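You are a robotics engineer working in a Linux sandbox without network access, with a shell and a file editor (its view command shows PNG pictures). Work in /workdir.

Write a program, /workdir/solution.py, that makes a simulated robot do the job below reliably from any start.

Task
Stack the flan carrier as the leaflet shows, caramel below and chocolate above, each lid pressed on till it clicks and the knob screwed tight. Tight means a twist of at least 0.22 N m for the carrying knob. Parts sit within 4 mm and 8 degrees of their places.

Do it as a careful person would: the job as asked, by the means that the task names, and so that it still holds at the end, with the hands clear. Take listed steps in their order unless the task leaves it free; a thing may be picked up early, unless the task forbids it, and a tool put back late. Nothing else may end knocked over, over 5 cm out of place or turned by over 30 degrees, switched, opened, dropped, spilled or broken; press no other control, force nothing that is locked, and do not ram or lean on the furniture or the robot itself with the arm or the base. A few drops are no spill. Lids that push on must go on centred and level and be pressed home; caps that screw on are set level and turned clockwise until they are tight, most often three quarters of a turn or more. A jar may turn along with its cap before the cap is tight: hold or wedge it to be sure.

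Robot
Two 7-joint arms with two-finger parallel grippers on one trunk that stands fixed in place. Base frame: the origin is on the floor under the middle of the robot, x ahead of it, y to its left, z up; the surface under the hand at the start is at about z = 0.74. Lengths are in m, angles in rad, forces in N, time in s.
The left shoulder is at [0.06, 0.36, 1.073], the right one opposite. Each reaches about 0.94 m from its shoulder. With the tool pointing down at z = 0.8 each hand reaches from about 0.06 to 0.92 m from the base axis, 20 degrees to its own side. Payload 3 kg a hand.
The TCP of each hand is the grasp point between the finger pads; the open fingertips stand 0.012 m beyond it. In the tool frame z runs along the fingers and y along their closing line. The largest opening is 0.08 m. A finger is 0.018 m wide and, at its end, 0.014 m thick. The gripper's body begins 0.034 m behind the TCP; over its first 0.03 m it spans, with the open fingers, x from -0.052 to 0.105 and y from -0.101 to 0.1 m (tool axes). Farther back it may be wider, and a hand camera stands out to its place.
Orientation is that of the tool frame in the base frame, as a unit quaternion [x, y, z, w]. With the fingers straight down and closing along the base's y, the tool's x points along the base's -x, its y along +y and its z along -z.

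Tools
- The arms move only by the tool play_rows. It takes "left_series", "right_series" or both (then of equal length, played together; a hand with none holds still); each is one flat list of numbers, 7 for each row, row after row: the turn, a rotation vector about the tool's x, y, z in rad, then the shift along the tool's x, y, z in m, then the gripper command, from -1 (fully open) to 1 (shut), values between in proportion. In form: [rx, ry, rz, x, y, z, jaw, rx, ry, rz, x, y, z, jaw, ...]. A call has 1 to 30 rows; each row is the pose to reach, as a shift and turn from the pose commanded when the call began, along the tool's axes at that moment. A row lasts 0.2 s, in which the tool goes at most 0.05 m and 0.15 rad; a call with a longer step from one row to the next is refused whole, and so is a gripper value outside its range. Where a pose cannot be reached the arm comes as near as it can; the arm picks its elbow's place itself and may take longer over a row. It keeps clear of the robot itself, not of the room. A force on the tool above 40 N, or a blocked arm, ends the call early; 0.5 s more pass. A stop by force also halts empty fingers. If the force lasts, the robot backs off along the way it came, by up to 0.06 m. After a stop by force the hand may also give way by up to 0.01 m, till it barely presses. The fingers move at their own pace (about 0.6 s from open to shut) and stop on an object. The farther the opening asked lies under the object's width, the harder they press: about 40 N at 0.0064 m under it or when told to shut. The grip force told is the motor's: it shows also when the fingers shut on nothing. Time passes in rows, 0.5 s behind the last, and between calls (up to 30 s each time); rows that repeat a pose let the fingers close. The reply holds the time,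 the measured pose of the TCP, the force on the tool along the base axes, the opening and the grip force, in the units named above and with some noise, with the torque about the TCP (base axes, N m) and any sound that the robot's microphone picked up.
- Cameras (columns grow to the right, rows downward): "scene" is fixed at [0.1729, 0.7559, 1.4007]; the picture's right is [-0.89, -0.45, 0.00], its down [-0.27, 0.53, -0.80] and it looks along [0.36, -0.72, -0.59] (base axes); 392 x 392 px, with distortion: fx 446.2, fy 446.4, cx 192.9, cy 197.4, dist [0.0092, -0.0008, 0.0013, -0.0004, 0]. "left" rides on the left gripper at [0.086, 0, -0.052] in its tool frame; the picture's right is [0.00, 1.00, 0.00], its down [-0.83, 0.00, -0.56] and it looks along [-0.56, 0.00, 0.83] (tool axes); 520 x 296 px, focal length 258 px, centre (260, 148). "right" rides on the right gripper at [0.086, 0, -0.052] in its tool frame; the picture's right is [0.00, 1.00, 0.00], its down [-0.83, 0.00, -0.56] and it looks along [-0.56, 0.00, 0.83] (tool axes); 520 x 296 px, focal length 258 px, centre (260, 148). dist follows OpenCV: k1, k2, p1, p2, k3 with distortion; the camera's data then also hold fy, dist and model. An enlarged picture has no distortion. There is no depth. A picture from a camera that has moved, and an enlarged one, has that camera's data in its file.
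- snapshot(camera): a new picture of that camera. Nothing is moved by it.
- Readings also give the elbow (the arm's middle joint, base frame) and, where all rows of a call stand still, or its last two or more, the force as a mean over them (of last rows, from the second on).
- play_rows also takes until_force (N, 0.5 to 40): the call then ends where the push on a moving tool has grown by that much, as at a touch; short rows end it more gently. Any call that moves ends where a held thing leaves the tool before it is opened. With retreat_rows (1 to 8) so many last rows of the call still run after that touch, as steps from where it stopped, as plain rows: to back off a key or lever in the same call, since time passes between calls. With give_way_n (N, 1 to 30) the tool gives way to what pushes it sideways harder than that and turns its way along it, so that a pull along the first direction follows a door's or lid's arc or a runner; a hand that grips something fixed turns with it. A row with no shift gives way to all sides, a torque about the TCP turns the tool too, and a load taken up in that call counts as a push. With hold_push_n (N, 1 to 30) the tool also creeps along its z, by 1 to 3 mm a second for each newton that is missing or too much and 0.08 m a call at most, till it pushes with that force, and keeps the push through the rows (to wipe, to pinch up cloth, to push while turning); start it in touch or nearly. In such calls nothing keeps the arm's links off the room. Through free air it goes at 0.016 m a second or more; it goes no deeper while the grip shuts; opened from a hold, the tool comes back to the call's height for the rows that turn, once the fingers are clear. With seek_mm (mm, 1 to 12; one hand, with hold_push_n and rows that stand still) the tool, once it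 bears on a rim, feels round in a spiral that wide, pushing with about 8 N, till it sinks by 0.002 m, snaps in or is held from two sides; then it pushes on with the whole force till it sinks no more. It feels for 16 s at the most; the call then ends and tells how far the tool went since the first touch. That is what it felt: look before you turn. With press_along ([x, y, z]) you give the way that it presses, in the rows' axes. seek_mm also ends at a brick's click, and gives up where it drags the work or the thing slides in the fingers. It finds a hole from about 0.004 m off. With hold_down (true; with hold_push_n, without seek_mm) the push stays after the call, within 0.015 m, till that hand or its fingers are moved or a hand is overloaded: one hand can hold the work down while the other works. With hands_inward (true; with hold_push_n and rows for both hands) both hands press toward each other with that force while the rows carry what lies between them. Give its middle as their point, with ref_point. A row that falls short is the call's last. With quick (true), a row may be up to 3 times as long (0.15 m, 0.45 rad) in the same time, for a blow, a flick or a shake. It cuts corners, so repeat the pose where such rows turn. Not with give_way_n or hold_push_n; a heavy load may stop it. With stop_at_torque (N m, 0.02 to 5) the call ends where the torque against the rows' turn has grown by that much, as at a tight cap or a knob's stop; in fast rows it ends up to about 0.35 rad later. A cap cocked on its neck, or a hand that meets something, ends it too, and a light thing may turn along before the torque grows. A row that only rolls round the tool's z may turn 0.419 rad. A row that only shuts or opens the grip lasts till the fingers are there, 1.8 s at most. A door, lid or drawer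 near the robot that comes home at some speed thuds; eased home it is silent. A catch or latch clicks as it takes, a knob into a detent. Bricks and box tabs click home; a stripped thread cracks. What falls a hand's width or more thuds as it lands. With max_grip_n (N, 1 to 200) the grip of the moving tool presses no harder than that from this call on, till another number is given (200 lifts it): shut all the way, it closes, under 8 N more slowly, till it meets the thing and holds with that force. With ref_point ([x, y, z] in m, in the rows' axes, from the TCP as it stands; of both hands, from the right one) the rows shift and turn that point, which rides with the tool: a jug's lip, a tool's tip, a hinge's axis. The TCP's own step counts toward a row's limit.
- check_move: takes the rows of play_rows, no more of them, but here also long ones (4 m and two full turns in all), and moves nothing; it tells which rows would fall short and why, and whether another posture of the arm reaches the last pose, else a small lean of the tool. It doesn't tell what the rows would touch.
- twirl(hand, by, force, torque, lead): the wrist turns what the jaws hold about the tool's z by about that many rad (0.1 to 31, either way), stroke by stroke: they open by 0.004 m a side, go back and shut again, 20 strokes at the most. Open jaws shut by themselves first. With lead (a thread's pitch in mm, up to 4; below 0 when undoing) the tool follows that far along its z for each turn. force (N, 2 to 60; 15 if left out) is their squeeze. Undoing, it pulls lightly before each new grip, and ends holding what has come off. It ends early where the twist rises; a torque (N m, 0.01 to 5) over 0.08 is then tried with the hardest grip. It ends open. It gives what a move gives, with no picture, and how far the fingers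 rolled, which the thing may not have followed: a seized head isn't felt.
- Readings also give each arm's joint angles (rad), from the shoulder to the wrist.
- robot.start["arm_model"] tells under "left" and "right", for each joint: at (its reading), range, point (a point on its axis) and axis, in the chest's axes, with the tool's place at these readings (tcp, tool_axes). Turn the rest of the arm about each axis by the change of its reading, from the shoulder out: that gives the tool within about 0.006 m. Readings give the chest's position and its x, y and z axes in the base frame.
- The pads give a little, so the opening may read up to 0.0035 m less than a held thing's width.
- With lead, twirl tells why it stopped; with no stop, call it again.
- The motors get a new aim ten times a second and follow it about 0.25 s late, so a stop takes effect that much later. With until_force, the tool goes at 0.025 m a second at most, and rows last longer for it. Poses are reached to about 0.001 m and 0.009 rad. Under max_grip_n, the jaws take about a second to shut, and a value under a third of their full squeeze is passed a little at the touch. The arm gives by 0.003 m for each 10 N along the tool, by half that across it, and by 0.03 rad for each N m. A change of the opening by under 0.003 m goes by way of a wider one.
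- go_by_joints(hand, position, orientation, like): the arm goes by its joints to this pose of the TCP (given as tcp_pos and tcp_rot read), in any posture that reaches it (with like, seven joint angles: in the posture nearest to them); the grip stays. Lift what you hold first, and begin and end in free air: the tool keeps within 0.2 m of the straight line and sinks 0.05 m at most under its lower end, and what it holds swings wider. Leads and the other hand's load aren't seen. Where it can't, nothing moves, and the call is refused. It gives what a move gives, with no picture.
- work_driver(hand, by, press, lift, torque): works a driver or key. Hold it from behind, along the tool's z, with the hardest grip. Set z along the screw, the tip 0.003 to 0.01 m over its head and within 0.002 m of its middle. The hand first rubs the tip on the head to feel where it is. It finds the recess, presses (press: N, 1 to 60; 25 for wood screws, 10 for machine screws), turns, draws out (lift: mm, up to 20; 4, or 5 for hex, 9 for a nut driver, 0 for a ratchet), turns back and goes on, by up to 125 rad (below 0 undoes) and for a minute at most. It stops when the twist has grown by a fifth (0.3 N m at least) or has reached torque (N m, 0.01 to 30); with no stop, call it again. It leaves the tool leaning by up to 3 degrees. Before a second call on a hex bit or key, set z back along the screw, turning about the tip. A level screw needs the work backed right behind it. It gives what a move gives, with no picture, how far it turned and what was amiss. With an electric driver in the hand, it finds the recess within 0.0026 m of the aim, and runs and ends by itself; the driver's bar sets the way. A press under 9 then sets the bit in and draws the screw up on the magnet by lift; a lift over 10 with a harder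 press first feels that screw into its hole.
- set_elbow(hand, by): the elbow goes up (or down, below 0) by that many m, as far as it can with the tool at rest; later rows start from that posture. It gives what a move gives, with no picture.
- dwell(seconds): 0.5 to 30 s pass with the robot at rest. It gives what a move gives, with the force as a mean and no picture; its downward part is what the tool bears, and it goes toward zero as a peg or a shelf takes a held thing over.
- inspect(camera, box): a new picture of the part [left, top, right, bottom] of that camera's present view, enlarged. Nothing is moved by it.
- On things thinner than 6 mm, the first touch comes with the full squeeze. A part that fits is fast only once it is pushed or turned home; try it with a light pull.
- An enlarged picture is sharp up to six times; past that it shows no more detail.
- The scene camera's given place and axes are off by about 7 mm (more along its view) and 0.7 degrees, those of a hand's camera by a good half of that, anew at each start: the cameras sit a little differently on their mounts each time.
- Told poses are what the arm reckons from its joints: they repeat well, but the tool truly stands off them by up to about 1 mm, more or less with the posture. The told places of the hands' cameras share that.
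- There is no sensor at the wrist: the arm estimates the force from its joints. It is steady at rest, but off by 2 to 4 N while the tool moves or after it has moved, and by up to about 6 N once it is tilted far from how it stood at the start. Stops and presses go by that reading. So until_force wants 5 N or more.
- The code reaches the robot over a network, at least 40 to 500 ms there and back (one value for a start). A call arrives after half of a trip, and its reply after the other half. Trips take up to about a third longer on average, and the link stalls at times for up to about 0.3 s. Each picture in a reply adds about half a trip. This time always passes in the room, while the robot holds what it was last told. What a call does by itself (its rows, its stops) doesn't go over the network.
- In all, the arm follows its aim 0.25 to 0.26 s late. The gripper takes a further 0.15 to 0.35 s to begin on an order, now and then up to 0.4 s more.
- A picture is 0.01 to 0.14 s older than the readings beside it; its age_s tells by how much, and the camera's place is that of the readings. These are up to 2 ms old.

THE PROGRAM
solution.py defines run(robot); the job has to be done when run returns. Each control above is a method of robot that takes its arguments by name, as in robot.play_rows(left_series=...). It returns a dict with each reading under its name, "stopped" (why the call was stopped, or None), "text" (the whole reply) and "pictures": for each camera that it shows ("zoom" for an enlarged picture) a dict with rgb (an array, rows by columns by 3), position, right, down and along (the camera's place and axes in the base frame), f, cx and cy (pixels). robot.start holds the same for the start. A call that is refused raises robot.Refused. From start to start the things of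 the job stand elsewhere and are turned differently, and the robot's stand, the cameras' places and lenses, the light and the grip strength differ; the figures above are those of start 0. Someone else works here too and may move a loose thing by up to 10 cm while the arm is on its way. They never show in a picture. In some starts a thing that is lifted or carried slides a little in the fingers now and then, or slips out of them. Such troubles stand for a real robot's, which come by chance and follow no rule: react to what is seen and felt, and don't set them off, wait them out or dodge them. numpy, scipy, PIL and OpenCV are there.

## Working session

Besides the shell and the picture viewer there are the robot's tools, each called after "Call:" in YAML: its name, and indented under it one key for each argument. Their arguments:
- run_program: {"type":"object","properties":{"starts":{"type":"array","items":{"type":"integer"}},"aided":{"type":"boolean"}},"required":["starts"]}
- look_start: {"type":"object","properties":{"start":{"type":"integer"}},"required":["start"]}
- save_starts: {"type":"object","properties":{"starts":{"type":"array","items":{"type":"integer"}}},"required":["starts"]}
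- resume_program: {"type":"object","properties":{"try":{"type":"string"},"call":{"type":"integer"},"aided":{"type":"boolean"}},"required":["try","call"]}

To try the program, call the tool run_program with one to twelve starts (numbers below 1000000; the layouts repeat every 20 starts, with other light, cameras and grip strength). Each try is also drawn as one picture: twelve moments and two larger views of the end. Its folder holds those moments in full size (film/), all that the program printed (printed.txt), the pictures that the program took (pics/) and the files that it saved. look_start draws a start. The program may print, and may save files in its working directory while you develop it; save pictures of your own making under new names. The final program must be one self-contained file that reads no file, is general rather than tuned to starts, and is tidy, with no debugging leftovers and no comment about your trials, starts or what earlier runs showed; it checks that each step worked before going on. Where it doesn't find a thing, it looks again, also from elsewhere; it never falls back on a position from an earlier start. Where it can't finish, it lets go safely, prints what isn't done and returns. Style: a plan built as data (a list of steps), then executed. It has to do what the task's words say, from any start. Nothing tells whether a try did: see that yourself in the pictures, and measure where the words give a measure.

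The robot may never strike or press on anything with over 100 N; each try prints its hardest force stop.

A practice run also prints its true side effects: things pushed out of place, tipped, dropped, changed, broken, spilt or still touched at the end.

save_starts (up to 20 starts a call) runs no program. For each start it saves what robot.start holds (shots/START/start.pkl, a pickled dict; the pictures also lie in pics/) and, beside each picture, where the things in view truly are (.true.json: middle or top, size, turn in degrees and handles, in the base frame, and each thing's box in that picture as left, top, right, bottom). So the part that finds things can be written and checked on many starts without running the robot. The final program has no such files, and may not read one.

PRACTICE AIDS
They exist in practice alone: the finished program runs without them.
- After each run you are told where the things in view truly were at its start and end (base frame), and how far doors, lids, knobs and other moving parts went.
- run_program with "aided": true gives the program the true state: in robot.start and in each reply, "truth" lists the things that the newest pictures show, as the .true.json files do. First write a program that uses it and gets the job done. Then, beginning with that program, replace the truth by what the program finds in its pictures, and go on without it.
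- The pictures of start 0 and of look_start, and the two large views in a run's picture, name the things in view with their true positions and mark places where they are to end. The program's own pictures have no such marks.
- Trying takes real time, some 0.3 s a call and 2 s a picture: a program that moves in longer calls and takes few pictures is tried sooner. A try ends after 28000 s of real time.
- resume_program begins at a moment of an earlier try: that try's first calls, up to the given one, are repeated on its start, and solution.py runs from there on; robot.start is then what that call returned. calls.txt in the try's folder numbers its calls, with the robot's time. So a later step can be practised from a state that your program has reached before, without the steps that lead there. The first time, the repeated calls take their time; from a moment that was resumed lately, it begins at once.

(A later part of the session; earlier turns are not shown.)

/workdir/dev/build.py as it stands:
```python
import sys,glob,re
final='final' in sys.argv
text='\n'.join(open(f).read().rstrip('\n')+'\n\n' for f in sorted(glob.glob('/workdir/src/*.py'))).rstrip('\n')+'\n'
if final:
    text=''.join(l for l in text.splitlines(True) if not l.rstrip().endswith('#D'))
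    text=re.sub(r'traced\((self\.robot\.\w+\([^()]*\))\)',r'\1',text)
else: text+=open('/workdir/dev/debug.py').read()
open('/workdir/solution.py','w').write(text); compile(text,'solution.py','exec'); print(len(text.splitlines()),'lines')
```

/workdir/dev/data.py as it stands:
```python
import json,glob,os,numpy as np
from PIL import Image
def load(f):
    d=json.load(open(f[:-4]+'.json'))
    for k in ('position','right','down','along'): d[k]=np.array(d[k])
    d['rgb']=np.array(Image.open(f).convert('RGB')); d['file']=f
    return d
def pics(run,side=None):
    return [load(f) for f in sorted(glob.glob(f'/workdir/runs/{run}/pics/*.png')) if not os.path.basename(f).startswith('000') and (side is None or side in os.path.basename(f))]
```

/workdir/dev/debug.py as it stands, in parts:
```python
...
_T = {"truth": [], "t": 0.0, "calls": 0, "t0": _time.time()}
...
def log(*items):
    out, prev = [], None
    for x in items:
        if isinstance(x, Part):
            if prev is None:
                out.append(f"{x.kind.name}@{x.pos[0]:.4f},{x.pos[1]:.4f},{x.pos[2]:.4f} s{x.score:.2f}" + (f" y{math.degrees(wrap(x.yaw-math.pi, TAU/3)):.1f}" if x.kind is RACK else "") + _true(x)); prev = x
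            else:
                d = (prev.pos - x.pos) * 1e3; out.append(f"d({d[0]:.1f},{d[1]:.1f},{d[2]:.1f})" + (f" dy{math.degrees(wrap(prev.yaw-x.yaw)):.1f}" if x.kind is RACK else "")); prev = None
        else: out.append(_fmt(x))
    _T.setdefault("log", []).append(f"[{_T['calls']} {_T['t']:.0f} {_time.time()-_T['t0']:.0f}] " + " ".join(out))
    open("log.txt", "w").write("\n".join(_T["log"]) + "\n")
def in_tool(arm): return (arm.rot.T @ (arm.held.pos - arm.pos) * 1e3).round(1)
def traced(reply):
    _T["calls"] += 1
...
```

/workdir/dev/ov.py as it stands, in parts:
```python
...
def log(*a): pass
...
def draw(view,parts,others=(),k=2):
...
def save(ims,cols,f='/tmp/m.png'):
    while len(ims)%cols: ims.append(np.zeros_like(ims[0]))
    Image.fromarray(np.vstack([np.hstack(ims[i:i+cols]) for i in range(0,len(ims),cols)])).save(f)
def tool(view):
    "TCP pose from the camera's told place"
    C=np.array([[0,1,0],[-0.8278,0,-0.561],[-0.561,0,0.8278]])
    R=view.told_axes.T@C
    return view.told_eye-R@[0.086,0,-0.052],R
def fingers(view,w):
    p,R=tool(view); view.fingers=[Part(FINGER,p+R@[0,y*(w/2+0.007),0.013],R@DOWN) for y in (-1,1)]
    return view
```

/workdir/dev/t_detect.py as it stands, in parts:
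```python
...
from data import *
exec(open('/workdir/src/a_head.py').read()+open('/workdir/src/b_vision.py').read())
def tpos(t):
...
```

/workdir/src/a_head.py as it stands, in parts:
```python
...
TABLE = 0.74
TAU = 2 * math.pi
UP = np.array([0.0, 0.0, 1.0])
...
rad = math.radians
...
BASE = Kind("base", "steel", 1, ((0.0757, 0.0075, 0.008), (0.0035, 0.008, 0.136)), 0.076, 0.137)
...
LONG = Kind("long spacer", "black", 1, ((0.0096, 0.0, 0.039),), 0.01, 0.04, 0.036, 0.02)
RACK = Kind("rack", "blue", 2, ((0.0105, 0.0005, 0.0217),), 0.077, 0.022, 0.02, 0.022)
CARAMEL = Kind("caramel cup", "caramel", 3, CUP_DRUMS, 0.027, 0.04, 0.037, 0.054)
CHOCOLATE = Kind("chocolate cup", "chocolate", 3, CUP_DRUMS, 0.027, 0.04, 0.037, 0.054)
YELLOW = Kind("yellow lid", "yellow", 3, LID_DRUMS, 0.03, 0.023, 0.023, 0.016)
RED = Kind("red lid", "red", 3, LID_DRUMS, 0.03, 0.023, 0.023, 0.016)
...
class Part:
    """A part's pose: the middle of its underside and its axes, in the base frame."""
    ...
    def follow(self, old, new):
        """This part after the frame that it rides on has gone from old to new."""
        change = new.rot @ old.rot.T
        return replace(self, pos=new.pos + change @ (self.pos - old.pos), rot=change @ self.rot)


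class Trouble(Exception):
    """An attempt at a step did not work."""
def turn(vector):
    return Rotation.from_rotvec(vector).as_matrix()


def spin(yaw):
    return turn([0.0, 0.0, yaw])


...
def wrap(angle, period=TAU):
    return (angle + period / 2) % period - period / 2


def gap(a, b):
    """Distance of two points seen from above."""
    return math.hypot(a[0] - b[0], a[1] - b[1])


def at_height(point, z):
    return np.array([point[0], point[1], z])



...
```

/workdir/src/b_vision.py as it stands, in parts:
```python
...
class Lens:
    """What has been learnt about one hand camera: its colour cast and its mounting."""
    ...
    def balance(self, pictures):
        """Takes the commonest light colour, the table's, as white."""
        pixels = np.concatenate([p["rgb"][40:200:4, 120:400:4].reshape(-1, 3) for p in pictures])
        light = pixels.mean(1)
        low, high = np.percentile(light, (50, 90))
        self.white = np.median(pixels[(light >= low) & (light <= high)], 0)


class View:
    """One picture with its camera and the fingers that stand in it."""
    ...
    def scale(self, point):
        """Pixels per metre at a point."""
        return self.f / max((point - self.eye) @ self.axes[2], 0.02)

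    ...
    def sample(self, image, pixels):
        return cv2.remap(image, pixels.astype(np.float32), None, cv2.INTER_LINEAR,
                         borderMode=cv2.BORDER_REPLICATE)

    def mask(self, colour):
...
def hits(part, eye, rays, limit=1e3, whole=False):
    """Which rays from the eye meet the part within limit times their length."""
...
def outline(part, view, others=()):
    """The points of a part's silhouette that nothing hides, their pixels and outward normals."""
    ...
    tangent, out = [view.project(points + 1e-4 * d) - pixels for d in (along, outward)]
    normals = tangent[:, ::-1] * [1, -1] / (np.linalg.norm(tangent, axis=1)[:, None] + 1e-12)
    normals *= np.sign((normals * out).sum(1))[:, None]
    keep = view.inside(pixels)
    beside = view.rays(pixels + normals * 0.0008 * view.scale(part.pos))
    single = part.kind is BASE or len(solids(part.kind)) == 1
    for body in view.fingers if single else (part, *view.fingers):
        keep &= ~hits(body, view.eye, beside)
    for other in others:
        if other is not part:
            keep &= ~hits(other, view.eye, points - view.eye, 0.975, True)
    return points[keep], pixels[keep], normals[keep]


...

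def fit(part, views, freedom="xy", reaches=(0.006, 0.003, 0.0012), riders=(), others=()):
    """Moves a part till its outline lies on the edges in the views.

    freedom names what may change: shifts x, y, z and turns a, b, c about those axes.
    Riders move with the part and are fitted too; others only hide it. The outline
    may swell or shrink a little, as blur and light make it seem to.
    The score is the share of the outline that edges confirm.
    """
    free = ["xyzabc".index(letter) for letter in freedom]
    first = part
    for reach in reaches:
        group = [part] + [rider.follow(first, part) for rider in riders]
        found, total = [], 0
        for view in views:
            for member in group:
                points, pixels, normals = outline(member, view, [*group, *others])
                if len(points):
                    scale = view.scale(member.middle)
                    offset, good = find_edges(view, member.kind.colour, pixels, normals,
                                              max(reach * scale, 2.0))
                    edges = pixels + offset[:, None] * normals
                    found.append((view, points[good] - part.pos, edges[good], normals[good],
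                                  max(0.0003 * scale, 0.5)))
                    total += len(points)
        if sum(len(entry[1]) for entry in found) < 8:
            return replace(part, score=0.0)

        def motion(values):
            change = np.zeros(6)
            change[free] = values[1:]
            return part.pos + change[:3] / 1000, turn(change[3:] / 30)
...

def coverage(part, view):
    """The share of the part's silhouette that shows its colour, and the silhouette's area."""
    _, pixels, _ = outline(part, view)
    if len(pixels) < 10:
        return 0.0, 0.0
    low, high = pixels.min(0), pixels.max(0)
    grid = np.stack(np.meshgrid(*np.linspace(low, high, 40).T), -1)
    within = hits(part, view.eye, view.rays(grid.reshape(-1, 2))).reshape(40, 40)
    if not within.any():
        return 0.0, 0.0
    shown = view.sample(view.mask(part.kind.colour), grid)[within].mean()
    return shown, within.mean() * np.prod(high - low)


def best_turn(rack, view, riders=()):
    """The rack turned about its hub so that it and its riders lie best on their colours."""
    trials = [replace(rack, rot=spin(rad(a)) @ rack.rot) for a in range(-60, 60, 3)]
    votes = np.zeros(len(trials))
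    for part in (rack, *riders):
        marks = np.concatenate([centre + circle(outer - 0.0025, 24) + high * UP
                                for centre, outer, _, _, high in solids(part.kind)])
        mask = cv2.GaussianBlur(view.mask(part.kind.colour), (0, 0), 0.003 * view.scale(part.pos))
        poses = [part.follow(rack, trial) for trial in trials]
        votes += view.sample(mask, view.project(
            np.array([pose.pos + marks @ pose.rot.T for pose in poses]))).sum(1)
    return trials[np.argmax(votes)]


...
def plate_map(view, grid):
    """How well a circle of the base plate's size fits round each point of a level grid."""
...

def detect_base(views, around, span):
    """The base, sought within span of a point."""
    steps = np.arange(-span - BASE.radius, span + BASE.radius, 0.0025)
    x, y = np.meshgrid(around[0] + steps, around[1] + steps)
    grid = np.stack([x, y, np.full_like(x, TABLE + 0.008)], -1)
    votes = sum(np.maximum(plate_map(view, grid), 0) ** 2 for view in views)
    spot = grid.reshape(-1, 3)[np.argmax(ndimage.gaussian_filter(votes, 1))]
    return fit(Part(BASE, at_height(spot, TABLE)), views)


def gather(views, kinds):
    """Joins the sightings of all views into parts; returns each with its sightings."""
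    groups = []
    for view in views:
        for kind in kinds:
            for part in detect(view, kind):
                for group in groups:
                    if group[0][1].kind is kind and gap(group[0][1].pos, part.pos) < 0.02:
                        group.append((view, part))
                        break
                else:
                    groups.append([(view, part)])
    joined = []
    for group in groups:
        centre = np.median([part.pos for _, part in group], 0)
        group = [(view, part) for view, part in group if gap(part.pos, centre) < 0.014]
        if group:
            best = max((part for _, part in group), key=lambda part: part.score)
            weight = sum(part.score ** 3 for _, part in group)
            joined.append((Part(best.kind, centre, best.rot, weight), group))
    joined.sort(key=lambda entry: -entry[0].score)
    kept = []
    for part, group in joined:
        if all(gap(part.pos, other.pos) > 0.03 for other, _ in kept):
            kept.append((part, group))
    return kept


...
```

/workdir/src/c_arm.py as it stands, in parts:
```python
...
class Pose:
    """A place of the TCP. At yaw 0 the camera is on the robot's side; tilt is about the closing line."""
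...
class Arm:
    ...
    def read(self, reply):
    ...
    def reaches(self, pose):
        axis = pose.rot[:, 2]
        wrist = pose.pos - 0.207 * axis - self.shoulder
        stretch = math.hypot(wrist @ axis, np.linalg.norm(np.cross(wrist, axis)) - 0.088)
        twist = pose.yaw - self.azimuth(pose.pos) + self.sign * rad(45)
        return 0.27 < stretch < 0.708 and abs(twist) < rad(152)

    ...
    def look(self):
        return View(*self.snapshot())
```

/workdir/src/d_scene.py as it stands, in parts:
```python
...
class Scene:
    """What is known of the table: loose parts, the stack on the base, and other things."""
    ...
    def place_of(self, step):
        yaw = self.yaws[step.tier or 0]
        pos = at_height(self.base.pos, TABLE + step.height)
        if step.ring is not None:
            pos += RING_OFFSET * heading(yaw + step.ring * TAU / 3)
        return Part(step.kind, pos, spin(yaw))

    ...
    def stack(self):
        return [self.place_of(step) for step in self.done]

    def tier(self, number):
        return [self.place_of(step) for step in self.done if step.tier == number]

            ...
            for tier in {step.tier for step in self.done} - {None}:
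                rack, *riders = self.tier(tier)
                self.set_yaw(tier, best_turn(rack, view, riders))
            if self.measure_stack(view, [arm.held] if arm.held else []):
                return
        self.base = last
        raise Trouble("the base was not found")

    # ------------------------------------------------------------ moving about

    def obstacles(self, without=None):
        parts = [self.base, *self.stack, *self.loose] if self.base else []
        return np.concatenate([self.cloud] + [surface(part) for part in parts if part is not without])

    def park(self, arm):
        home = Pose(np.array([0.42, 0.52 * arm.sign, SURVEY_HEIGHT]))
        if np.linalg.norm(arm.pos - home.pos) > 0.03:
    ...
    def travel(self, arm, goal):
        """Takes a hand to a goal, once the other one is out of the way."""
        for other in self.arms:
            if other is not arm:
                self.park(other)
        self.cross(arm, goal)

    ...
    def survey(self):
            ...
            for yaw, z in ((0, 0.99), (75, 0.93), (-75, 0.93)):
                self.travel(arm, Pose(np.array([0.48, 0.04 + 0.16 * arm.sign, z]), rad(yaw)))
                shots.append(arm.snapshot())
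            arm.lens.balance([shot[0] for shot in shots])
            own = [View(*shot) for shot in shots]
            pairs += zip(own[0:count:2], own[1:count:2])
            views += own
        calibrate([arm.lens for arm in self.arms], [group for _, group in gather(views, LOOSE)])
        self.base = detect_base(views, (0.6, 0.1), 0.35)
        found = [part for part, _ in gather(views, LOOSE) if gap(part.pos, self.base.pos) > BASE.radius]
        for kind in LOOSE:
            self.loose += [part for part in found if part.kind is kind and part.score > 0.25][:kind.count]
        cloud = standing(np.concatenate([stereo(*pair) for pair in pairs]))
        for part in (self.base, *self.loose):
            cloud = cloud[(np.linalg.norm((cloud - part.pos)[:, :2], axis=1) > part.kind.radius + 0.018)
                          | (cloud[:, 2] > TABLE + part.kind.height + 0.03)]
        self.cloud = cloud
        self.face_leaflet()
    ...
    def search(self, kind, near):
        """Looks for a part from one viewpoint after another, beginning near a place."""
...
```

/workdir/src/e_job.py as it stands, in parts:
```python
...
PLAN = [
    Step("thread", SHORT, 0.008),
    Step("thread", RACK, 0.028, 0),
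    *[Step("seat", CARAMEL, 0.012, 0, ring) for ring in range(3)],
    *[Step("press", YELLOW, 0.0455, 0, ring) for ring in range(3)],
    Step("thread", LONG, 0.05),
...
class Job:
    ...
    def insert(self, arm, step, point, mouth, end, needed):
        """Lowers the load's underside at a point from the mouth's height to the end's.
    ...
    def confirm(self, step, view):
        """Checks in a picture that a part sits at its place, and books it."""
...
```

```bash
cd /workdir/runs/017_start0 && sed -E 's/(short|long) spacer@|(caramel|chocolate) cup@|(yellow|red) lid@|rack@|base@/@/g; s/,0\.7400//g' log.txt | grep -v "settled\|grip \|loose" | cut -c1-175 | head -150; tail -1 log.txt
```

```text
[40 61 106] lens [([-6.8, -2.3, -1.3], [-0.07, 0.34, -0.15]), ([0.2, -3.6, -7.0], [0.07, -0.25, 0.23])] facing 179.9 cloud 6211
[40 61 106] base @0.5906,0.0797 s0.88 T(0.6,-0.3,0.0)
[40 61 106] == short spacer None
[43 82 131] hover @0.5329,-0.2524 s1.00 T(0.9,-0.4,0.0) d(0.0,-0.1,0.0) cover 0.94
[47 90 141] level @0.5327,-0.2521 s1.00 T(0.7,-0.1,0.0) d(-0.2,0.3,0.0)
[50 93 146] held @0.5338,-0.2521 s1.00 T(0.8,-1.1,0.0) d(0.8,-0.1,0.0) [-2.3, 0.6, 18.5] 0.0191
[52 98 158] load @0.5903,0.0765,0.9034 s0.96 T(0.3,-1.5,0.4) d(-1.1,-2.7,0.0) 0.0191 free @0.5909,0.0767,0.9030 s0.96 T(0.9,-1.3,-0.0) d(0.6,0.2,-0.4)
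[52 98 158] stack @0.5905,0.0788 s0.87 T(0.5,-1.2,0.0) d(-0.0,-0.9,0.0) [179.9049, 179.9049]
[60 109 180] insert (0, 0) [-0.3, 0.6, 46.3] [0.3, -1.4, 1.1]
[68 121 204] insert (0.0015, 0) [1.0, 1.4, 28.7] [-1.1, 0.0, 3.6]
[69 121 205] stack @0.5904,0.0788 s0.85 T(0.4,-1.2,0.0) d(-0.1,-0.0,0.0) [179.9049, 179.9049]
[73 126 212] confirm @0.5904,0.0788,0.7480 s1.00 T(0.4,-1.2,-0.0) d(0.0,0.0,-0.0) cover 0.83
[73 126 212] == rack None
[76 134 222] hover @0.4688,0.3244 s0.92 y-31.5 T(0.6,0.4,0.0)y-1.0 d(0.2,0.5,0.0) dy-0.0 cover 0.96
[79 141 231] level @0.4684,0.3247 s0.82 y-31.5 T(0.2,0.7,0.0)y-1.0 d(-0.4,0.3,0.0) dy0.0
[82 144 236] held @0.4686,0.3254 s0.82 y-31.4 T(0.4,0.4,0.0)y-1.0 d(0.2,0.6,0.0) dy0.0 [-2.0, 0.6, 20.2] 0.0216
[84 148 244] load @0.5908,0.0788,0.9023 s0.73 y-0.3 T(-0.2,0.4,1.3)y30.0tilt1 d(0.1,-0.3,0.0) dy-0.2 0.0216 free @0.5910,0.0789,0.9018 s0.81 y-0.2 T(0.0,0.5,0.8)y30.0tilt1 d(0
[84 148 244] stack @0.5899,0.0801 s0.81 T(-0.1,0.1,0.0) d(-0.5,1.3,0.0) [179.9049, 179.9049]
[91 162 275] insert (0, 0) [-0.3, 0.1, 0.4] [1.1, -0.5, -0.2]
[92 162 276] stack @0.5901,0.0800 s0.81 T(0.1,-0.0,0.0) d(0.2,-0.1,0.0) [179.9049, 179.9049]
[96 167 283] confirm @0.5901,0.0800,0.7680 s0.88 y-0.6 T(-0.1,0.5,0.0)y29.0 d(0.0,0.0,0.0) dy-0.0 cover 0.92
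[96 167 283] == caramel cup 0
[98 171 288] hover @0.3805,0.0743 s1.00 T(0.5,0.3,0.0) d(-0.1,0.7,0.0) cover 0.97
[101 177 297] level @0.3806,0.0748 s0.86 T(0.6,0.8,0.0) d(0.1,0.5,0.0)
[104 181 303] held @0.3807,0.0763 s0.94 T(-0.3,1.3,0.0) d(-0.2,1.2,0.0) [-0.7, 0.8, 36.9] 0.0529
[106 184 312] load @0.5423,0.0799,0.8368 s0.89 T(-0.7,0.9,0.8) d(0.3,-0.4,0.0) 0.0529 free @0.5429,0.0795,0.8363 s0.90 T(-0.1,0.5,0.3) d(0.5,-0.4,-0.5)
[106 184 312] stack @0.5901,0.0799 s0.88 T(0.1,-0.1,0.0) d(-0.0,-0.1,0.0) [179.4074, 179.9049]
[114 199 344] insert (0, 0) [0.1, -0.1, 2.6] [0.2, 0.5, 0.1]
[118 204 353] confirm @0.5421,0.0804,0.7509 s0.62 T(-0.9,1.4,2.9)tilt3 d(0.0,0.0,-1.1) cover 0.96
[118 204 353] == caramel cup 1
[120 208 360] hover @0.5967,-0.1004 s1.00 T(0.7,0.6,0.0) d(-0.0,0.8,0.0) cover 0.96
[123 214 371] level @0.5959,-0.1004 s0.76 T(-0.1,0.6,0.0) d(-0.8,-0.1,0.0)
[126 218 377] held @0.5963,-0.1003 s0.82 T(0.3,-0.3,0.0) d(0.5,-0.0,0.0) [-2.5, -0.2, 36.5] 0.0529
[128 222 383] load @0.6138,0.0390,0.8374 s0.94 T(-0.2,1.0,0.4) d(-0.5,1.5,0.0) 0.0529 free @0.6145,0.0387,0.8369 s0.94 T(0.5,0.7,-0.1) d(0.7,-0.3,-0.4)
[128 222 384] stack @0.5910,0.0802 s0.64 T(1.0,0.2,0.0) d(0.9,0.3,0.0) [180.7952, 179.9049]
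[136 237 404] insert (0, 0) [-0.1, 0.3, 2.2] [1.1, -0.8, 4.3]
[140 243 411] confirm @0.6155,0.0390,0.7506 s1.00 T(0.5,-1.0,0.6)tilt2 d(0.0,0.0,-1.4) cover 0.98
[140 243 411] == caramel cup 2
[142 246 415] hover @0.6052,0.2388 s1.00 T(0.2,-0.2,0.0) d(-0.2,0.1,0.0) cover 0.95
[145 252 421] level @0.6048,0.2391 s0.78 T(-0.2,0.1,0.0) d(-0.4,0.3,0.0)
[148 256 425] held @0.6044,0.2397 s0.94 T(-0.6,0.7,0.0) d(-0.4,0.8,0.0) [-2.3, 0.7, 36.9] 0.0529
[150 260 431] load @0.6155,0.1222,0.8370 s0.89 T(0.5,0.2,0.0) d(0.7,0.1,0.0) 0.0529 free @0.6165,0.1228,0.8363 s0.89 T(1.5,0.8,-0.7) d(0.9,0.6,-0.7)
[150 260 431] stack @0.5904,0.0805 s0.70 T(0.4,0.5,0.0) d(-0.6,0.3,0.0) [181.1536, 179.9049]
[158 275 452] insert (0, 0) [0.4, -0.6, 2.5] [-1.5, 0.4, 4.7]
[162 280 458] confirm @0.6136,0.1226,0.7538 s0.43 T(-1.4,0.6,1.8) d(0.0,0.0,1.8) cover 0.91
[162 280 458] == yellow lid 0
[165 288 466] hover @0.7261,-0.2011 s0.97 T(1.1,-1.1,0.0) d(0.2,-1.2,0.0) cover 1.00
[168 295 473] level @0.7256,-0.2016 s0.92 T(0.6,-1.6,0.0) d(-0.5,-0.5,0.0)
[171 298 477] held @0.7269,-0.2024 s0.96 T(0.9,-1.4,0.0) d(1.5,-0.8,0.0) [-2.0, -1.7, 23.0] 0.0147
[173 302 484] load @0.5415,0.0796,0.8399 s0.63 T(0.5,-1.4,0.9)tilt1 d(0.5,0.5,0.0) 0.0147 free @0.5402,0.0785,0.8416 s0.74 T(-0.8,-2.5,2.6)tilt1 d(-1.3,-1.2,1.7)
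[173 302 484] stack @0.5903,0.0791 s0.72 T(0.3,-0.9,0.0) d(-0.1,-1.4,0.0) [180.9455, 179.9049]
[173 302 484] cup @0.5426,0.0786,0.7520 s0.87 T(0.6,-1.4,0.0) d(0.3,0.3,0.0)
[179 312 502]    ! right [0.5403, 0.079, 0.8083] ['heard: snap']
[181 315 511] insert (0, 0) [0.8, -1.1, 1.9] [-1.6, -1.4, 1.2]
[185 320 520] confirm @0.5423,0.0783,0.7941 s0.37 T(-2.7,-0.7,8.1) d(0.0,0.0,8.6) cover 0.92
[185 320 520] == yellow lid 1
[187 323 524] hover @0.4280,-0.0511 s1.00 T(1.0,-1.1,0.0) d(0.1,-1.1,0.0) cover 1.00
[190 330 532] level @0.4279,-0.0513 s0.92 T(0.9,-1.3,0.0) d(-0.1,-0.2,0.0)
[193 333 536] held @0.4290,-0.0521 s0.87 T(1.0,-1.1,0.0) d(1.3,-1.1,0.0) [-2.2, -1.7, 22.9] 0.0147
[195 337 545] load @0.6169,0.0384,0.8404 s0.98 T(0.9,-0.6,0.4)tilt1 d(1.6,1.3,0.0) 0.0147 free @0.6158,0.0391,0.8414 s0.89 T(-0.2,0.1,1.4)tilt1 d(-1.2,0.6,1.0)
[195 337 545] stack @0.5933,0.0793 s0.53 T(1.3,-0.7,0.0) d(3.0,0.2,0.0) [180.1779, 179.9049]
[195 337 545] cup @0.6166,0.0385,0.7520 s0.97 T(0.6,-0.5,0.0) d(-0.8,0.7,0.0)
[201 347 564]    ! right [0.6155, 0.041, 0.8087] ['heard: snap']
[203 350 571] insert (0, 0) [0.5, -0.2, 2.9] [-2.2, -1.0, 0.7]
[207 355 580] confirm @0.6174,0.0378,0.7848 s0.35 T(0.4,-3.2,-1.2) d(0.0,0.0,-0.7) cover 0.99
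[207 355 580] == yellow lid 2
[210 365 596] hover @0.3896,-0.2272 s0.95 T(0.6,-0.2,0.0) d(-0.2,1.4,0.0) cover 1.00
[213 372 604] level @0.3899,-0.2268 s0.96 T(0.9,0.2,0.0) d(0.3,0.4,0.0)
[216 375 610] held @0.3908,-0.2265 s0.96 T(0.8,0.5,0.0)tilt1 d(1.2,0.4,0.0) [-1.9, 1.2, 23.5] 0.0145
[218 380 620] load @0.6156,0.1183,0.8412 s0.71 T(-2.4,-1.7,4.2) d(-2.3,-3.2,0.0) 0.0145 free @0.6174,0.1195,0.8391 s0.64 T(-0.6,-0.5,2.1) d(1.8,1.2,-2.1)
[218 380 620] stack @0.5940,0.0810 s0.31 T(2.0,1.0,0.0) d(0.7,1.7,0.0) [180.1779, 179.9049]
[220 383 628] stack @0.6070,0.0666 s0.22 d(-1.1,3.7,0.0) [168.1779, 179.9049]
[222 385 634] stack @0.5914,0.0808 s0.58 T(-0.6,0.8,0.0) d(-0.5,0.4,0.0) [183.2705, 179.9049]
[224 388 640] load @0.6119,0.1214,0.8412 s0.84 T(-3.1,-2.6,4.2) d(-2.5,-3.1,0.0) 0.0145 free @0.6139,0.1228,0.8388 s0.82 T(-1.1,-1.2,1.8) d(2.0,1.4,-2.4)
[224 388 640] stack @0.5917,0.0804 s0.59 T(-0.3,0.4,0.0) d(0.3,-0.5,0.0) [183.2951, 179.9049]
[224 388 640] cup @0.6132,0.1232,0.7520 s0.88 T(0.2,0.2,0.0) d(-0.1,-0.1,0.0)
[231 399 669]    ! left [0.6128, 0.1215, 0.8127] ['heard: snap']
[233 402 678] insert (0, 0) [1.5, 0.8, 6.0] [0.0, 0.0, 0.7]
[237 407 688] confirm @0.6133,0.1233,0.7880 s0.79 T(-0.7,0.3,2.0) d(0.0,0.0,2.5) cover 0.98
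[237 407 688] == long spacer None
[240 415 700] hover @0.5376,-0.1159 s1.00 T(0.6,-0.9,0.0) d(0.0,-0.0,0.0) cover 0.98
[243 421 711] level @0.5379,-0.1160 s1.00 T(0.9,-1.0,0.0) d(0.3,-0.1,0.0)
[246 424 723] held @0.5381,-0.1167 s1.00 T(1.1,-1.7,0.0) d(0.4,-0.3,0.0) [-2.6, 0.0, 35.8] 0.0189
[248 428 751] load @0.5896,0.0790,0.9028 s0.95 T(1.6,-1.0,-0.2) d(-0.6,-1.5,0.0) 0.0189 free @0.5886,0.0786,0.9037 s0.95 T(0.6,-1.4,0.7) d(-1.1,-0.4,0.8)
[248 428 752] stack @0.5926,0.0790 s0.46 T(0.6,-1.0,0.0) d(0.9,-1.4,0.0) [181.9662, 179.9049]
[258 449 805] insert (0, 0) [0.7, 0.7, 3.3] [2.9, 1.3, 2.5]
[259 449 806] stack @0.5921,0.0790 s0.44 T(0.1,-0.0,0.0) d(-0.5,-0.0,0.0) [181.684, 179.9049]
[259 449 806] == long spacer None
[261 452 811] load @0.5914,0.0760,0.8999 s0.92 T(1.4,-1.0,0.9)tilt3 d(0.5,-1.3,0.0) 0.0189 free @0.5908,0.0758,0.9003 s0.92 T(0.8,-1.2,1.3)tilt3 d(-0.6,-0.2,0.4)
[261 452 811] stack @0.5917,0.0778 s0.48 T(0.7,-1.2,0.0) d(-0.9,-1.2,0.0) [181.4225, 179.9049]
[270 471 852] insert (0, 0) [0.9, 1.1, 3.7] [0.9, 0.4, 0.2]
[271 471 854] stack @0.5918,0.0778 s0.46 T(0.8,-1.2,0.0) d(0.0,-0.0,0.0) [181.4812, 179.9049]
[275 476 860] confirm @0.5918,0.0778,0.7899 s0.53 T(0.8,-0.2,-0.1) d(0.0,0.0,-0.1) cover 0.75
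[275 476 860] == rack None
[278 484 869] hover @0.6866,0.3677 s0.93 y-28.1 T(0.0,-0.3,0.0)y2.0 d(0.2,0.4,0.0) dy-0.1 cover 0.97
[281 492 879] level @0.6865,0.3678 s0.80 y-28.1 T(-0.1,-0.2,0.0)y2.0 d(-0.1,0.2,0.0) dy-0.0
[284 495 885] held @0.6864,0.3685 s0.74 y-28.2 T(-0.1,0.5,0.0)y2.0 d(-0.0,0.2,0.0) dy-0.0 [-1.6, 0.2, 19.4] 0.0216
[286 499 893] load @0.5907,0.0776,0.9019 s0.82 y1.0 T(0.8,0.3,0.9)y31.0tilt1 d(0.4,-0.0,0.0) dy-0.2 0.0216 free @0.5907,0.0776,0.9018 s0.81 y1.0 T(0.9,0.3,0.8)y31.0tilt1 d(0.0
[286 499 893] stack @0.5920,0.0790 s0.47 T(1.0,-0.0,0.0) d(0.2,1.2,0.0) [181.468, 179.9049]
[293 513 917] insert (0, 0) [-0.1, 0.1, 0.1] [-3.6, -0.9, 0.2]
[294 513 919] stack @0.5917,0.0795 s0.46 T(0.7,0.5,0.0) d(-0.3,0.5,0.0) [181.2059, 179.9049]
[298 518 927] confirm @0.5917,0.0795,0.8304 s0.79 y1.3 T(-0.1,0.2,0.4)y31.0 d(0.0,0.0,0.4) dy-0.0 cover 0.82
[298 518 927] == chocolate cup 0
[300 521 930] hover @0.4553,0.1689 s1.00 T(0.3,-0.1,0.0) d(-0.0,0.9,0.0) cover 0.93
[303 528 939] level @0.4548,0.1693 s0.83 T(-0.2,0.3,0.0) d(-0.5,0.3,0.0)
[306 531 944] held @0.4542,0.1697 s0.89 T(-0.8,0.7,0.0) d(-0.5,0.6,0.0) [-1.4, 0.5, 37.0] 0.0531
[308 534 949] load @0.5437,0.0793,0.8997 s0.89 T(-0.3,1.3,0.7) d(-0.1,0.8,0.0) 0.0531 free @0.5436,0.0791,0.8995 s1.00 T(-0.4,1.1,0.5) d(-0.0,-0.2,-0.2)
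[308 534 949] stack @0.5917,0.0797 s0.60 T(0.7,0.7,0.0) d(0.0,0.2,0.0) [181.2059, 181.2268]
[313 546 968] insert (0, 0) [0.6, -0.4, 2.5] [-1.3, 0.2, 1.3]
[317 550 974] confirm @0.5437,0.0787,0.8125 s0.79 T(-1.3,0.7,2.5)tilt3 d(0.0,0.0,-1.5) cover 0.94
[317 550 974] == chocolate cup 1
[319 554 978] hover @0.7078,0.2098 s1.00 T(-0.2,0.8,0.0) d(-0.2,0.0,0.0) cover 0.93
[322 560 986] level @0.7072,0.2095 s0.91 T(-0.8,0.5,0.0) d(-0.7,-0.2,0.0)
[325 563 990] held @0.7073,0.2096 s0.83 T(0.3,-0.4,0.0) d(0.1,0.2,0.0) [-1.7, 0.1, 37.0] 0.0531
[327 567 996] load @0.6163,0.0396,0.8992 s0.89 T(-0.7,1.6,0.2) d(-0.0,1.2,0.0) 0.0531 free @0.6157,0.0399,0.8996 s0.89 T(-1.3,1.9,0.6) d(-0.6,0.3,0.4)
[327 567 996] stack @0.5922,0.0793 s0.48 T(1.2,0.3,0.0) d(0.4,-0.3,0.0) [181.2059, 181.3165]
[333 580 1015] insert (0, 0) [0.4, -0.2, 2.6] [-0.6, 0.5, 4.3]
[337 585 1023] confirm @0.6171,0.0383,0.8146 s0.85 T(-0.9,0.3,3.6)tilt3 d(0.0,0.0,0.6) cover 0.95
[337 585 1023] == chocolate cup 2
[339 587 1027] hover @0.4672,0.0586 s1.00 T(0.2,0.6,0.0) d(-0.1,0.4,0.0) cover 0.95
[342 594 1035] level @0.4670,0.0591 s0.91 T(-0.0,1.1,0.0) d(-0.2,0.5,0.0)
[345 597 1040] held @0.4670,0.0602 s0.89 T(0.0,1.2,0.0) d(0.0,1.2,0.0) [-1.2, 1.1, 37.0] 0.0529
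[347 601 1047] load @0.6163,0.1217,0.8987 s0.94 T(0.3,-0.3,-0.3)tilt1 d(1.6,-0.3,0.0) 0.0529 free @0.6142,0.1200,0.9006 s1.00 T(-1.8,-2.0,1.6)tilt1 d(-2.1,-1.7,1.9)
[347 601 1047] stack @0.5918,0.0791 s0.46 T(0.8,0.1,0.0) d(-0.4,-0.2,0.0) [181.2059, 181.2007]
[353 614 1078] insert (0, 0) [0.5, -0.1, 2.2] [-0.7, -0.7, 4.7]
[357 619 1086] confirm @0.6149,0.1212,0.8168 s0.26 T(-2.1,1.2,2.8) d(0.0,0.0,2.8) cover 0.87
[357 619 1086] == red lid 0
[360 627 1096] hover @0.6256,-0.2008 s1.00 d(-0.3,0.8,0.0) cover 1.00
[363 634 1105] level @0.6249,-0.2009 s0.94 d(-0.7,-0.1,0.0)
[366 637 1110] held @0.6249,-0.2012 s0.98 d(0.2,-1.0,0.0) [-1.5, -1.0, 23.1] 0.0145
[368 641 1118] load @0.5433,0.0773,0.9026 s0.80 d(0.4,-0.7,0.0) 0.0143 free @0.5425,0.0767,0.9035 s0.83 d(-0.8,-0.6,0.9)
[368 641 1118] stack @0.5925,0.0781 s0.48 T(1.5,-0.9,0.0) d(0.7,-1.0,0.0) [181.2059, 180.4547]
[368 641 1118] cup @0.5451,0.0786,0.8140 s1.00 T(0.1,-1.4,0.0) d(0.7,0.9,0.0)
[371 648 1132]    ! right [0.5432, 0.0789, 0.871] ['heard: snap']
[373 650 1142] insert (0, 0) [-0.1, 0.9, 3.4] [-2.5, 1.5, 0.3]
[377 655 1150] confirm @0.5445,0.0777,0.8507 s0.76 d(0.0,0.0,3.2) cover 0.74
[377 655 1150] == red lid 1
[379 658 1155] hover @0.4953,-0.1933 s0.97 T(0.3,-1.3,0.0) d(0.2,-0.8,0.0) cover 0.99
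[382 665 1168] level @0.4947,-0.1933 s0.88 T(-0.3,-1.3,0.0) d(-0.6,-0.0,0.0)
[385 668 1173] held @0.4950,-0.1940 s0.96 T(-0.0,-1.0,0.0) d(0.4,-1.0,0.0) [-1.5, -1.0, 22.7] 0.0147
[387 672 1183] load @0.6165,0.0378,0.9018 s0.82 T(0.5,-1.2,-0.2) d(0.8,0.2,0.0) 0.0147 free @0.6162,0.0380,0.9021 s0.82 T(0.2,-1.0,0.1) d(-0.3,0.2,0.3)
[387 672 1183] stack @0.5929,0.0785 s0.43 T(1.9,-0.5,0.0) d(0.4,0.4,0.0) [181.2059, 178.6689]
[389 674 1189] stack @0.5916,0.0788 s0.24 T(0.6,-0.2,0.0) d(6.5,1.9,0.0) [208.2059, 184.6689]
[391 677 1195] stack @0.5907,0.0727 s0.25 T(-0.3,-6.3,0.0) d(1.3,0.9,0.0) [214.2059, 169.6689]
[393 679 1201] stack @0.5922,0.0787 s0.42 T(1.2,-0.3,0.0) d(1.3,8.6,0.0) [154.2059, 178.6195]
[395 682 1206] stack @0.5935,0.0709 s0.23 T(2.5,-8.1,0.0) d(2.6,0.3,0.0) [211.2059, 169.6195]
[395 682 1206] == red lid 1
[397 686 1215] load @0.6083,0.0311,0.9027 s0.93 T(1.3,-1.9,0.7) d(-0.2,-1.3,0.0) 0.0147 free @0.6082,0.0307,0.9031 s0.91 T(1.2,-2.3,1.1) d(-0.1,-0.5,0.4)
[397 686 1216] stack @0.5910,0.0777 s0.15 T(0.0,-1.3,0.0) d(-1.4,-0.4,0.0) [211.2059, 169.6195]
[399 690 1224] stack @0.5914,0.0784 s0.26 T(0.4,-0.6,0.0) d(6.0,2.3,0.0) [208.2059, 184.6195]
[444 760 1364] end [31.2, -7.2] real 1364s cpu 36s
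```

```bash
cd /workdir
cat >> dev/ov.py <<'EOF'
def shot(run,call):
    calls=[int(l.split()[0]) for l in open(f'/workdir/runs/{run}/calls.txt') if 'snapshot' in l]
    files=sorted(f for f in _g.glob(f'/workdir/runs/{run}/pics/*.png') if not f.split('/')[-1].startswith('000'))
    files.sort(key=lambda f:int(f.split('/')[-1].split('_')[0]))
    return load(files[max(i for i,c in enumerate(calls) if c<=call)])
def lenses_of(run):
    import re
    m=eval(re.search(r'lens (\[.*\]) facing',open(f'/workdir/runs/{run}/log.txt').read()).group(1)); L={}
    for side,(s,t) in zip(('left','right'),m):
        L[side]=Lens(); L[side].balance(pics(run,side)[:11 if side=='left' else 7]); L[side].shift=np.array(s)/1e3; L[side].twist=np.radians(t)
    return L
def view_at(run,L,call,w):
    p=shot(run,call); return fingers(View(p,L['left' if 'left' in p['file'] else 'right']),w)
exec(open('/workdir/src/e_job.py').read().split('class Job')[0])
def scene_with(n,pos,yaws):
    s=Scene.__new__(Scene); s.base=Part(BASE,np.array([*pos,0.74])); s.done=PLAN[:n]; s.yaws=[math.pi+rad(y) for y in yaws]; s.facing=math.pi; return s
EOF
cat > dev/t_ov2.py <<'EOF'
import sys; sys.path.insert(0,'/workdir/dev')
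from ov import *
run='017_start0'; L=lenses_of(run); ims=[]
for call,n,kind,w,pos in ((195,6,YELLOW,.0147,(.592,.08)),(248,8,LONG,.019,(.592,.08)),(387,14,RED,.0147,(.5915,.079)),(393,14,RED,.0147,(.5915,.079))):
    v=view_at(run,L,call,w); s=scene_with(n,pos,(2.5,0)); p,R=tool(v); h=Part(kind,p-kind.grip_height*UP)
    b=fit(s.base,[v],riders=s.stack,others=[h]); s.base=b; print(b.pos,b.score)
    ims.append(draw(v,[b]+s.stack,[h])[:,220:820])
save(ims,2)
EOF
python dev/t_ov2.py
```

```text
[0.59410037 0.07946959 0.74      ] 0.3381294964028777
[0.59259849 0.07899059 0.74      ] 0.42857142857142855
[0.59250151 0.07832705 0.74      ] 0.3729166666666667
[0.59200791 0.07862401 0.74      ] 0.4993006993006993
```

View /tmp/m.png

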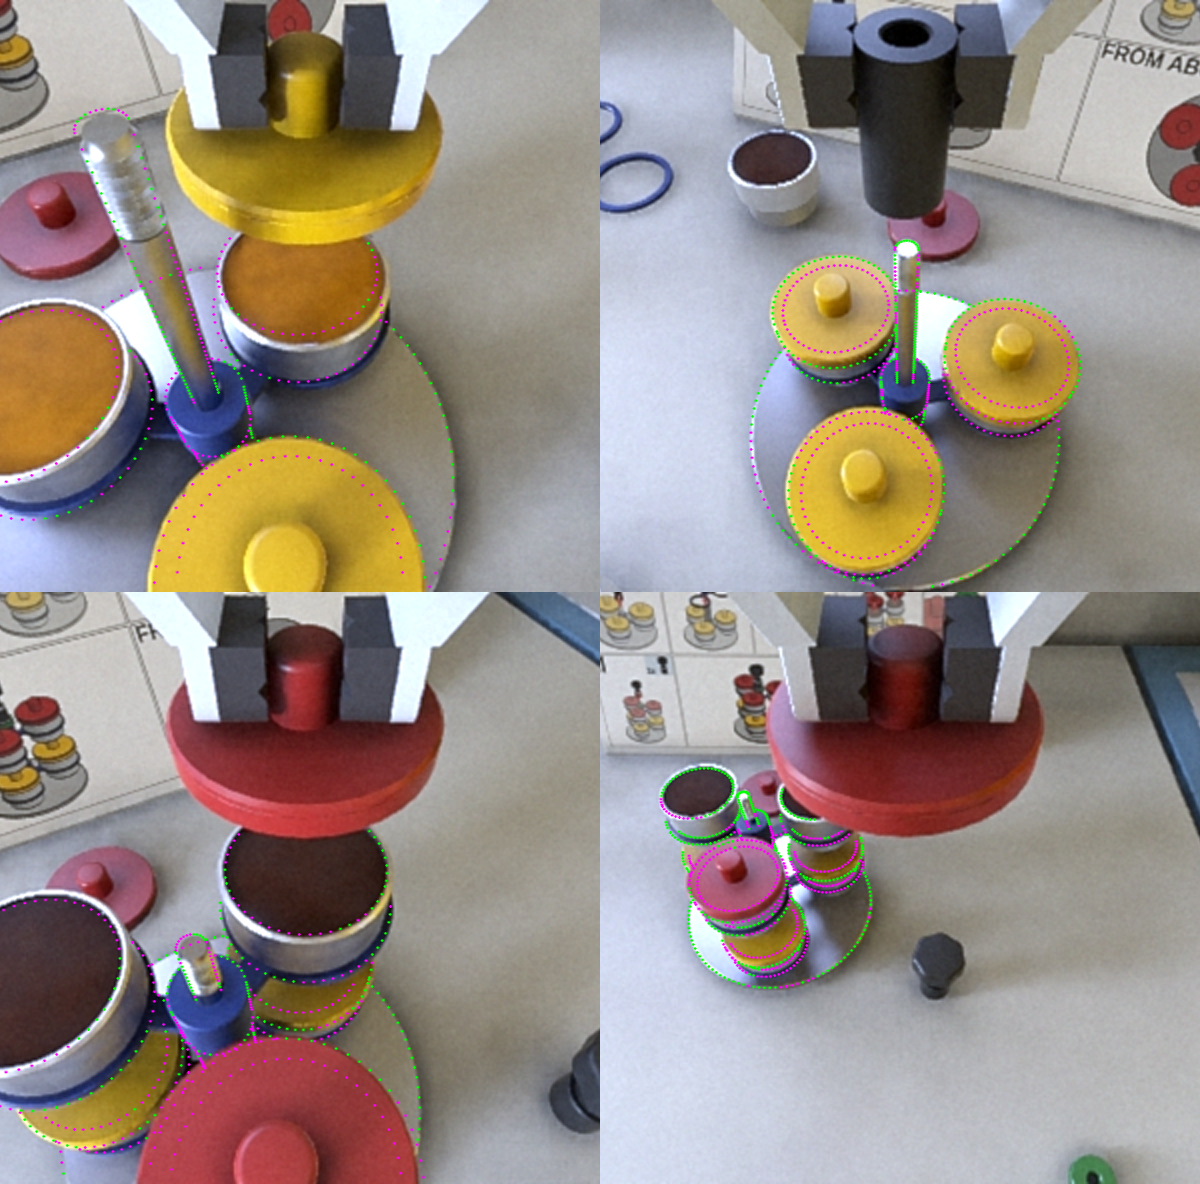

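```bash
cd /workdir && python - <<'EOF'
b=open('src/b_vision.py').read()
b=b.replace('''def fit(part, views, freedom="xy", reaches=(0.006, 0.003, 0.0012), riders=(), others=()):''','''def fit(part, views, freedom="xy", reaches=(0.006, 0.003, 0.0012), riders=(), others=()):''')
b=b.replace("max(0.0003 * scale, 0.5)))","max(reaches[-1] / 4 * scale, 0.5)))")
b=b.replace('''    The score is the share of the outline that edges confirm.''','''    Edges are sought within each reach in turn. The score is the share of the outline
    that edges confirm to within half the last reach.''')
b=b.replace('''    for other in others:
        if other is not part:
            keep &= ~hits(other, view.eye, points - view.eye, 0.975, True)
''','''    for other in others:
        if other.kind is not part.kind or np.linalg.norm(other.pos - part.pos) > 0.02:
            keep &= ~hits(other, view.eye, points - view.eye, 0.99, True)
''')
s=b.index('def coverage('); e=b.index('def best_turn(')
b=b[:s]+'''def coverage(part, view, others=()):
    """The share of the part's unhidden silhouette that shows its colour, and that area."""
    _, pixels, _ = outline(part, view)
    if len(pixels) < 8:
        return 0.0, 0.0
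    low, high = pixels.min(0), pixels.max(0)
    grid = np.stack(np.meshgrid(*np.linspace(low, high, 40).T), -1)
    rays = view.rays(grid.reshape(-1, 2)) * view.f / view.scale(part.middle)
    within = hits(part, view.eye, rays)
    for other in (*others, *view.fingers):
        within &= ~hits(other, view.eye, rays, 0.9, True)
    if not within.any():
        return 0.0, 0.0
    shown = view.sample(view.mask(part.kind.colour), grid).ravel()[within].mean()
    return shown, within.mean() * np.prod(high - low)


'''+b[e:]
s=b.index('def detect_base('); e=b.index('def gather(')
b=b[:s]+'''def plate_spots(views, around, span):
    """The likeliest places of the base within span of a point."""
    steps = np.arange(-span - BASE.radius, span + BASE.radius, 0.0025)
    x, y = np.meshgrid(around[0] + steps, around[1] + steps)
    grid = np.stack([x, y, np.full_like(x, TABLE + 0.008)], -1)
    votes = ndimage.gaussian_filter(sum(np.maximum(plate_map(view, grid), 0) ** 2 for view in views), 1)
    peaks = votes == ndimage.maximum_filter(votes, 7)
    return [at_height(spot, TABLE) for spot in grid[peaks][np.argsort(-votes[peaks])[:4]]]


'''+b[e:]
open('src/b_vision.py','w').write(b)

d=open('src/d_scene.py').read()
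s=d.index('    def tier(self'); e=d.index('    # ------------------------------------------------------------ moving about')
d=d[:s]+'''    def showing(self, tier):
        """A rack and what shows on it: its lids, and the cups that have none yet."""
        uppermost = {step.ring: step for step in self.done if step.tier == tier}
        return [self.place_of(step) for step in uppermost.values()]

    def set_yaw(self, tier, yaw):
        self.yaws[tier] = self.facing + wrap(yaw - self.facing, TAU / 3)

    def measure_tier(self, tier, view, others=()):
        """Measures how one rack, with what it carries, is turned on the rod."""
        rack, *riders = self.showing(tier)
        others = [*others, *self.stack]
        seen = fit(rack, [view], "xyc", (0.006, 0.003), riders, others)
        if seen.score < 0.5:
            again = fit(best_turn(rack, view, riders), [view], "xyc", (0.006, 0.003),
                        [rider.follow(rack, best_turn(rack, view, riders)) for rider in riders], others)
            seen = max(seen, again, key=lambda part: part.score)
        log("tier", tier, seen, rack)  #D
        if seen.score < 0.4 or gap(seen.pos, rack.pos) > 0.005:
            return False
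        self.set_yaw(tier, seen.yaw)
        return True

    def measure_stack(self, view, others=()):
        """Measures the base and the top rack near their last places; tells whether they are there."""
        known = self.base
        self.base = fit(known, [view], others=[*others, *self.stack])
        log("base", self.base, known)  #D
        tiers = [step.tier for step in self.done if step.tier is not None]
        if self.base.score > 0.45 and (not tiers or self.measure_tier(tiers[-1], view, others)):
            return True
        self.base = known
        return False

    def find_stack(self, arm):
        """Looks for the base from farther up, and from other sides if need be."""
        last, others = self.base, [arm.held] if arm.held else []
        for back, side in ((0.03, 0.0), (0.08, 0.1), (0.08, -0.1), (-0.04, 0.0)):
            pose = Pose(at_height(last.pos, 1.08) + [-back, side, 0], 0.0, rad(12))
            if not arm.reaches(pose):
                continue
            self.travel(arm, pose)
            view = arm.look()
            for spot in (last.pos, *plate_spots([view], last.pos, 0.15)):
                self.base = Part(BASE, spot)
                if self.measure_stack(view, others):
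                    return
            self.base = last
        raise Trouble("the base was not found")

'''+d[e:]
d=d.replace('''        self.base = detect_base(views, (0.6, 0.1), 0.35)
''','''        self.base = max((fit(Part(BASE, spot), views) for spot in plate_spots(views, (0.6, 0.1), 0.35)),
                        key=lambda part: part.score)
''')
open('src/d_scene.py','w').write(d)
EOF
cat > dev/t_ov2.py <<'EOF'
import sys; sys.path.insert(0,'/workdir/dev')
from ov import *
exec(open('/workdir/dev/debug.py').read().replace('open("log.txt", "w").write("\\n".join(_T["log"]) + "\\n")','print(_T["log"][-1][8:],end=" | ")'))
run='017_start0'; L=lenses_of(run); ims=[]
for call,n,kind,w,pos in ((106,2,CARAMEL,.053,(.590,.08)),(128,3,CARAMEL,.053,(.590,.08)),(150,4,CARAMEL,.053,(.590,.08)),(173,5,YELLOW,.0147,(.591,.08)),(195,6,YELLOW,.0147,(.592,.08)),(218,7,YELLOW,.0147,(.592,.08)),(220,7,YELLOW,.0147,(.592,.08)),(248,8,LONG,.019,(.592,.08)),(259,8,LONG,.019,(.592,.08)),(286,9,RACK,.0216,(.592,.08)),(294,9,RACK,.0216,(.592,.08)),(308,10,CHOCOLATE,.053,(.592,.08)),(347,12,CHOCOLATE,.053,(.592,.08)),(368,13,RED,.0147,(.5915,.079)),(387,14,RED,.0147,(.5915,.079)),(389,14,RED,.0147,(.5915,.079)),(393,14,RED,.0147,(.5915,.079))):
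    v=view_at(run,L,call,w); s=scene_with(n,pos,(0,0)); p,R=tool(v); h=Part(kind,p-kind.grip_height*UP,spin(math.pi))
    t=time.time() if 0 else 0
    print(call,end=' '); ok=s.measure_stack(v,[h]); print(ok,end=' ')
    sp=plate_spots([v],s.base.pos+[0.05,0.05,0],0.15); print([round(gap(q,s.base.pos)*1e3) for q in sp],end=' ')
    bad=[]
    for d in ((0.012,0),(0,0.02),(-0.03,0.03),(0.06,0)):
        b=Part(BASE,s.base.pos+[*d,0]); s2=scene_with(n,b.pos[:2],(0,0)); f=fit(b,[v],others=[h,*s2.stack]); bad.append(round(float(f.score),2) if gap(f.pos,s.base.pos)>0.003 else 'ok')
    print(bad)
EOF
python dev/t_ov2.py | sed -E 's/,0\.[0-9]{4} s/ s/g'
```

```text
106 True [4, 184, 256, 173] [0.23, 0.21, 0.31, 0.3]
128 True [268, 9, 268, 257] ['ok', 0.15, 0.18, 0.27]
150 True [272, 254, 120, 249] ['ok', 0.22, 0.11, 0.25]
173 True [111, 95, 134, 7] [0.39, 0.32, 0.27, 0.4]
195 True [118, 186, 170, 108] ['ok', 0.28, 0.31, 0.32]
218 True [109, 166, 162, 174] [0.5, 0.19, 0.19, 0.34]
220 True [21, 39, 180, 28] [0.55, 0.38, 0.3, 0.46]
248 True [26, 2, 253, 181] ['ok', 0.28, 0.32, 0.26]
259 True [264, 4, 117, 108] ['ok', 0.36, 0.25, 0.29]
286 True [107, 227, 252, 266] [0.32, 0.29, 0.2, 0.32]
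294 True [64, 72, 150, 119] ['ok', 0.3, 0.07, 0.44]
308 True [10, 113, 268, 135] [0.46, 0.29, 0.37, 0.4]
347 True [103, 111, 142, 75] [0.27, 0.26, 0.22, 0.23]
368 True [9, 140, 167, 215] [0.45, 0.34, 0.15, 0.4]
387 True [96, 115, 147, 145] [0.3, 0.23, 0.26, 0.18]
389 True [10, 31, 37, 252] [0.42, 0.36, 0.31, 0.33]
393 True [8, 27, 187, 54] ['ok', 0.32, 0.34, 0.34]
```

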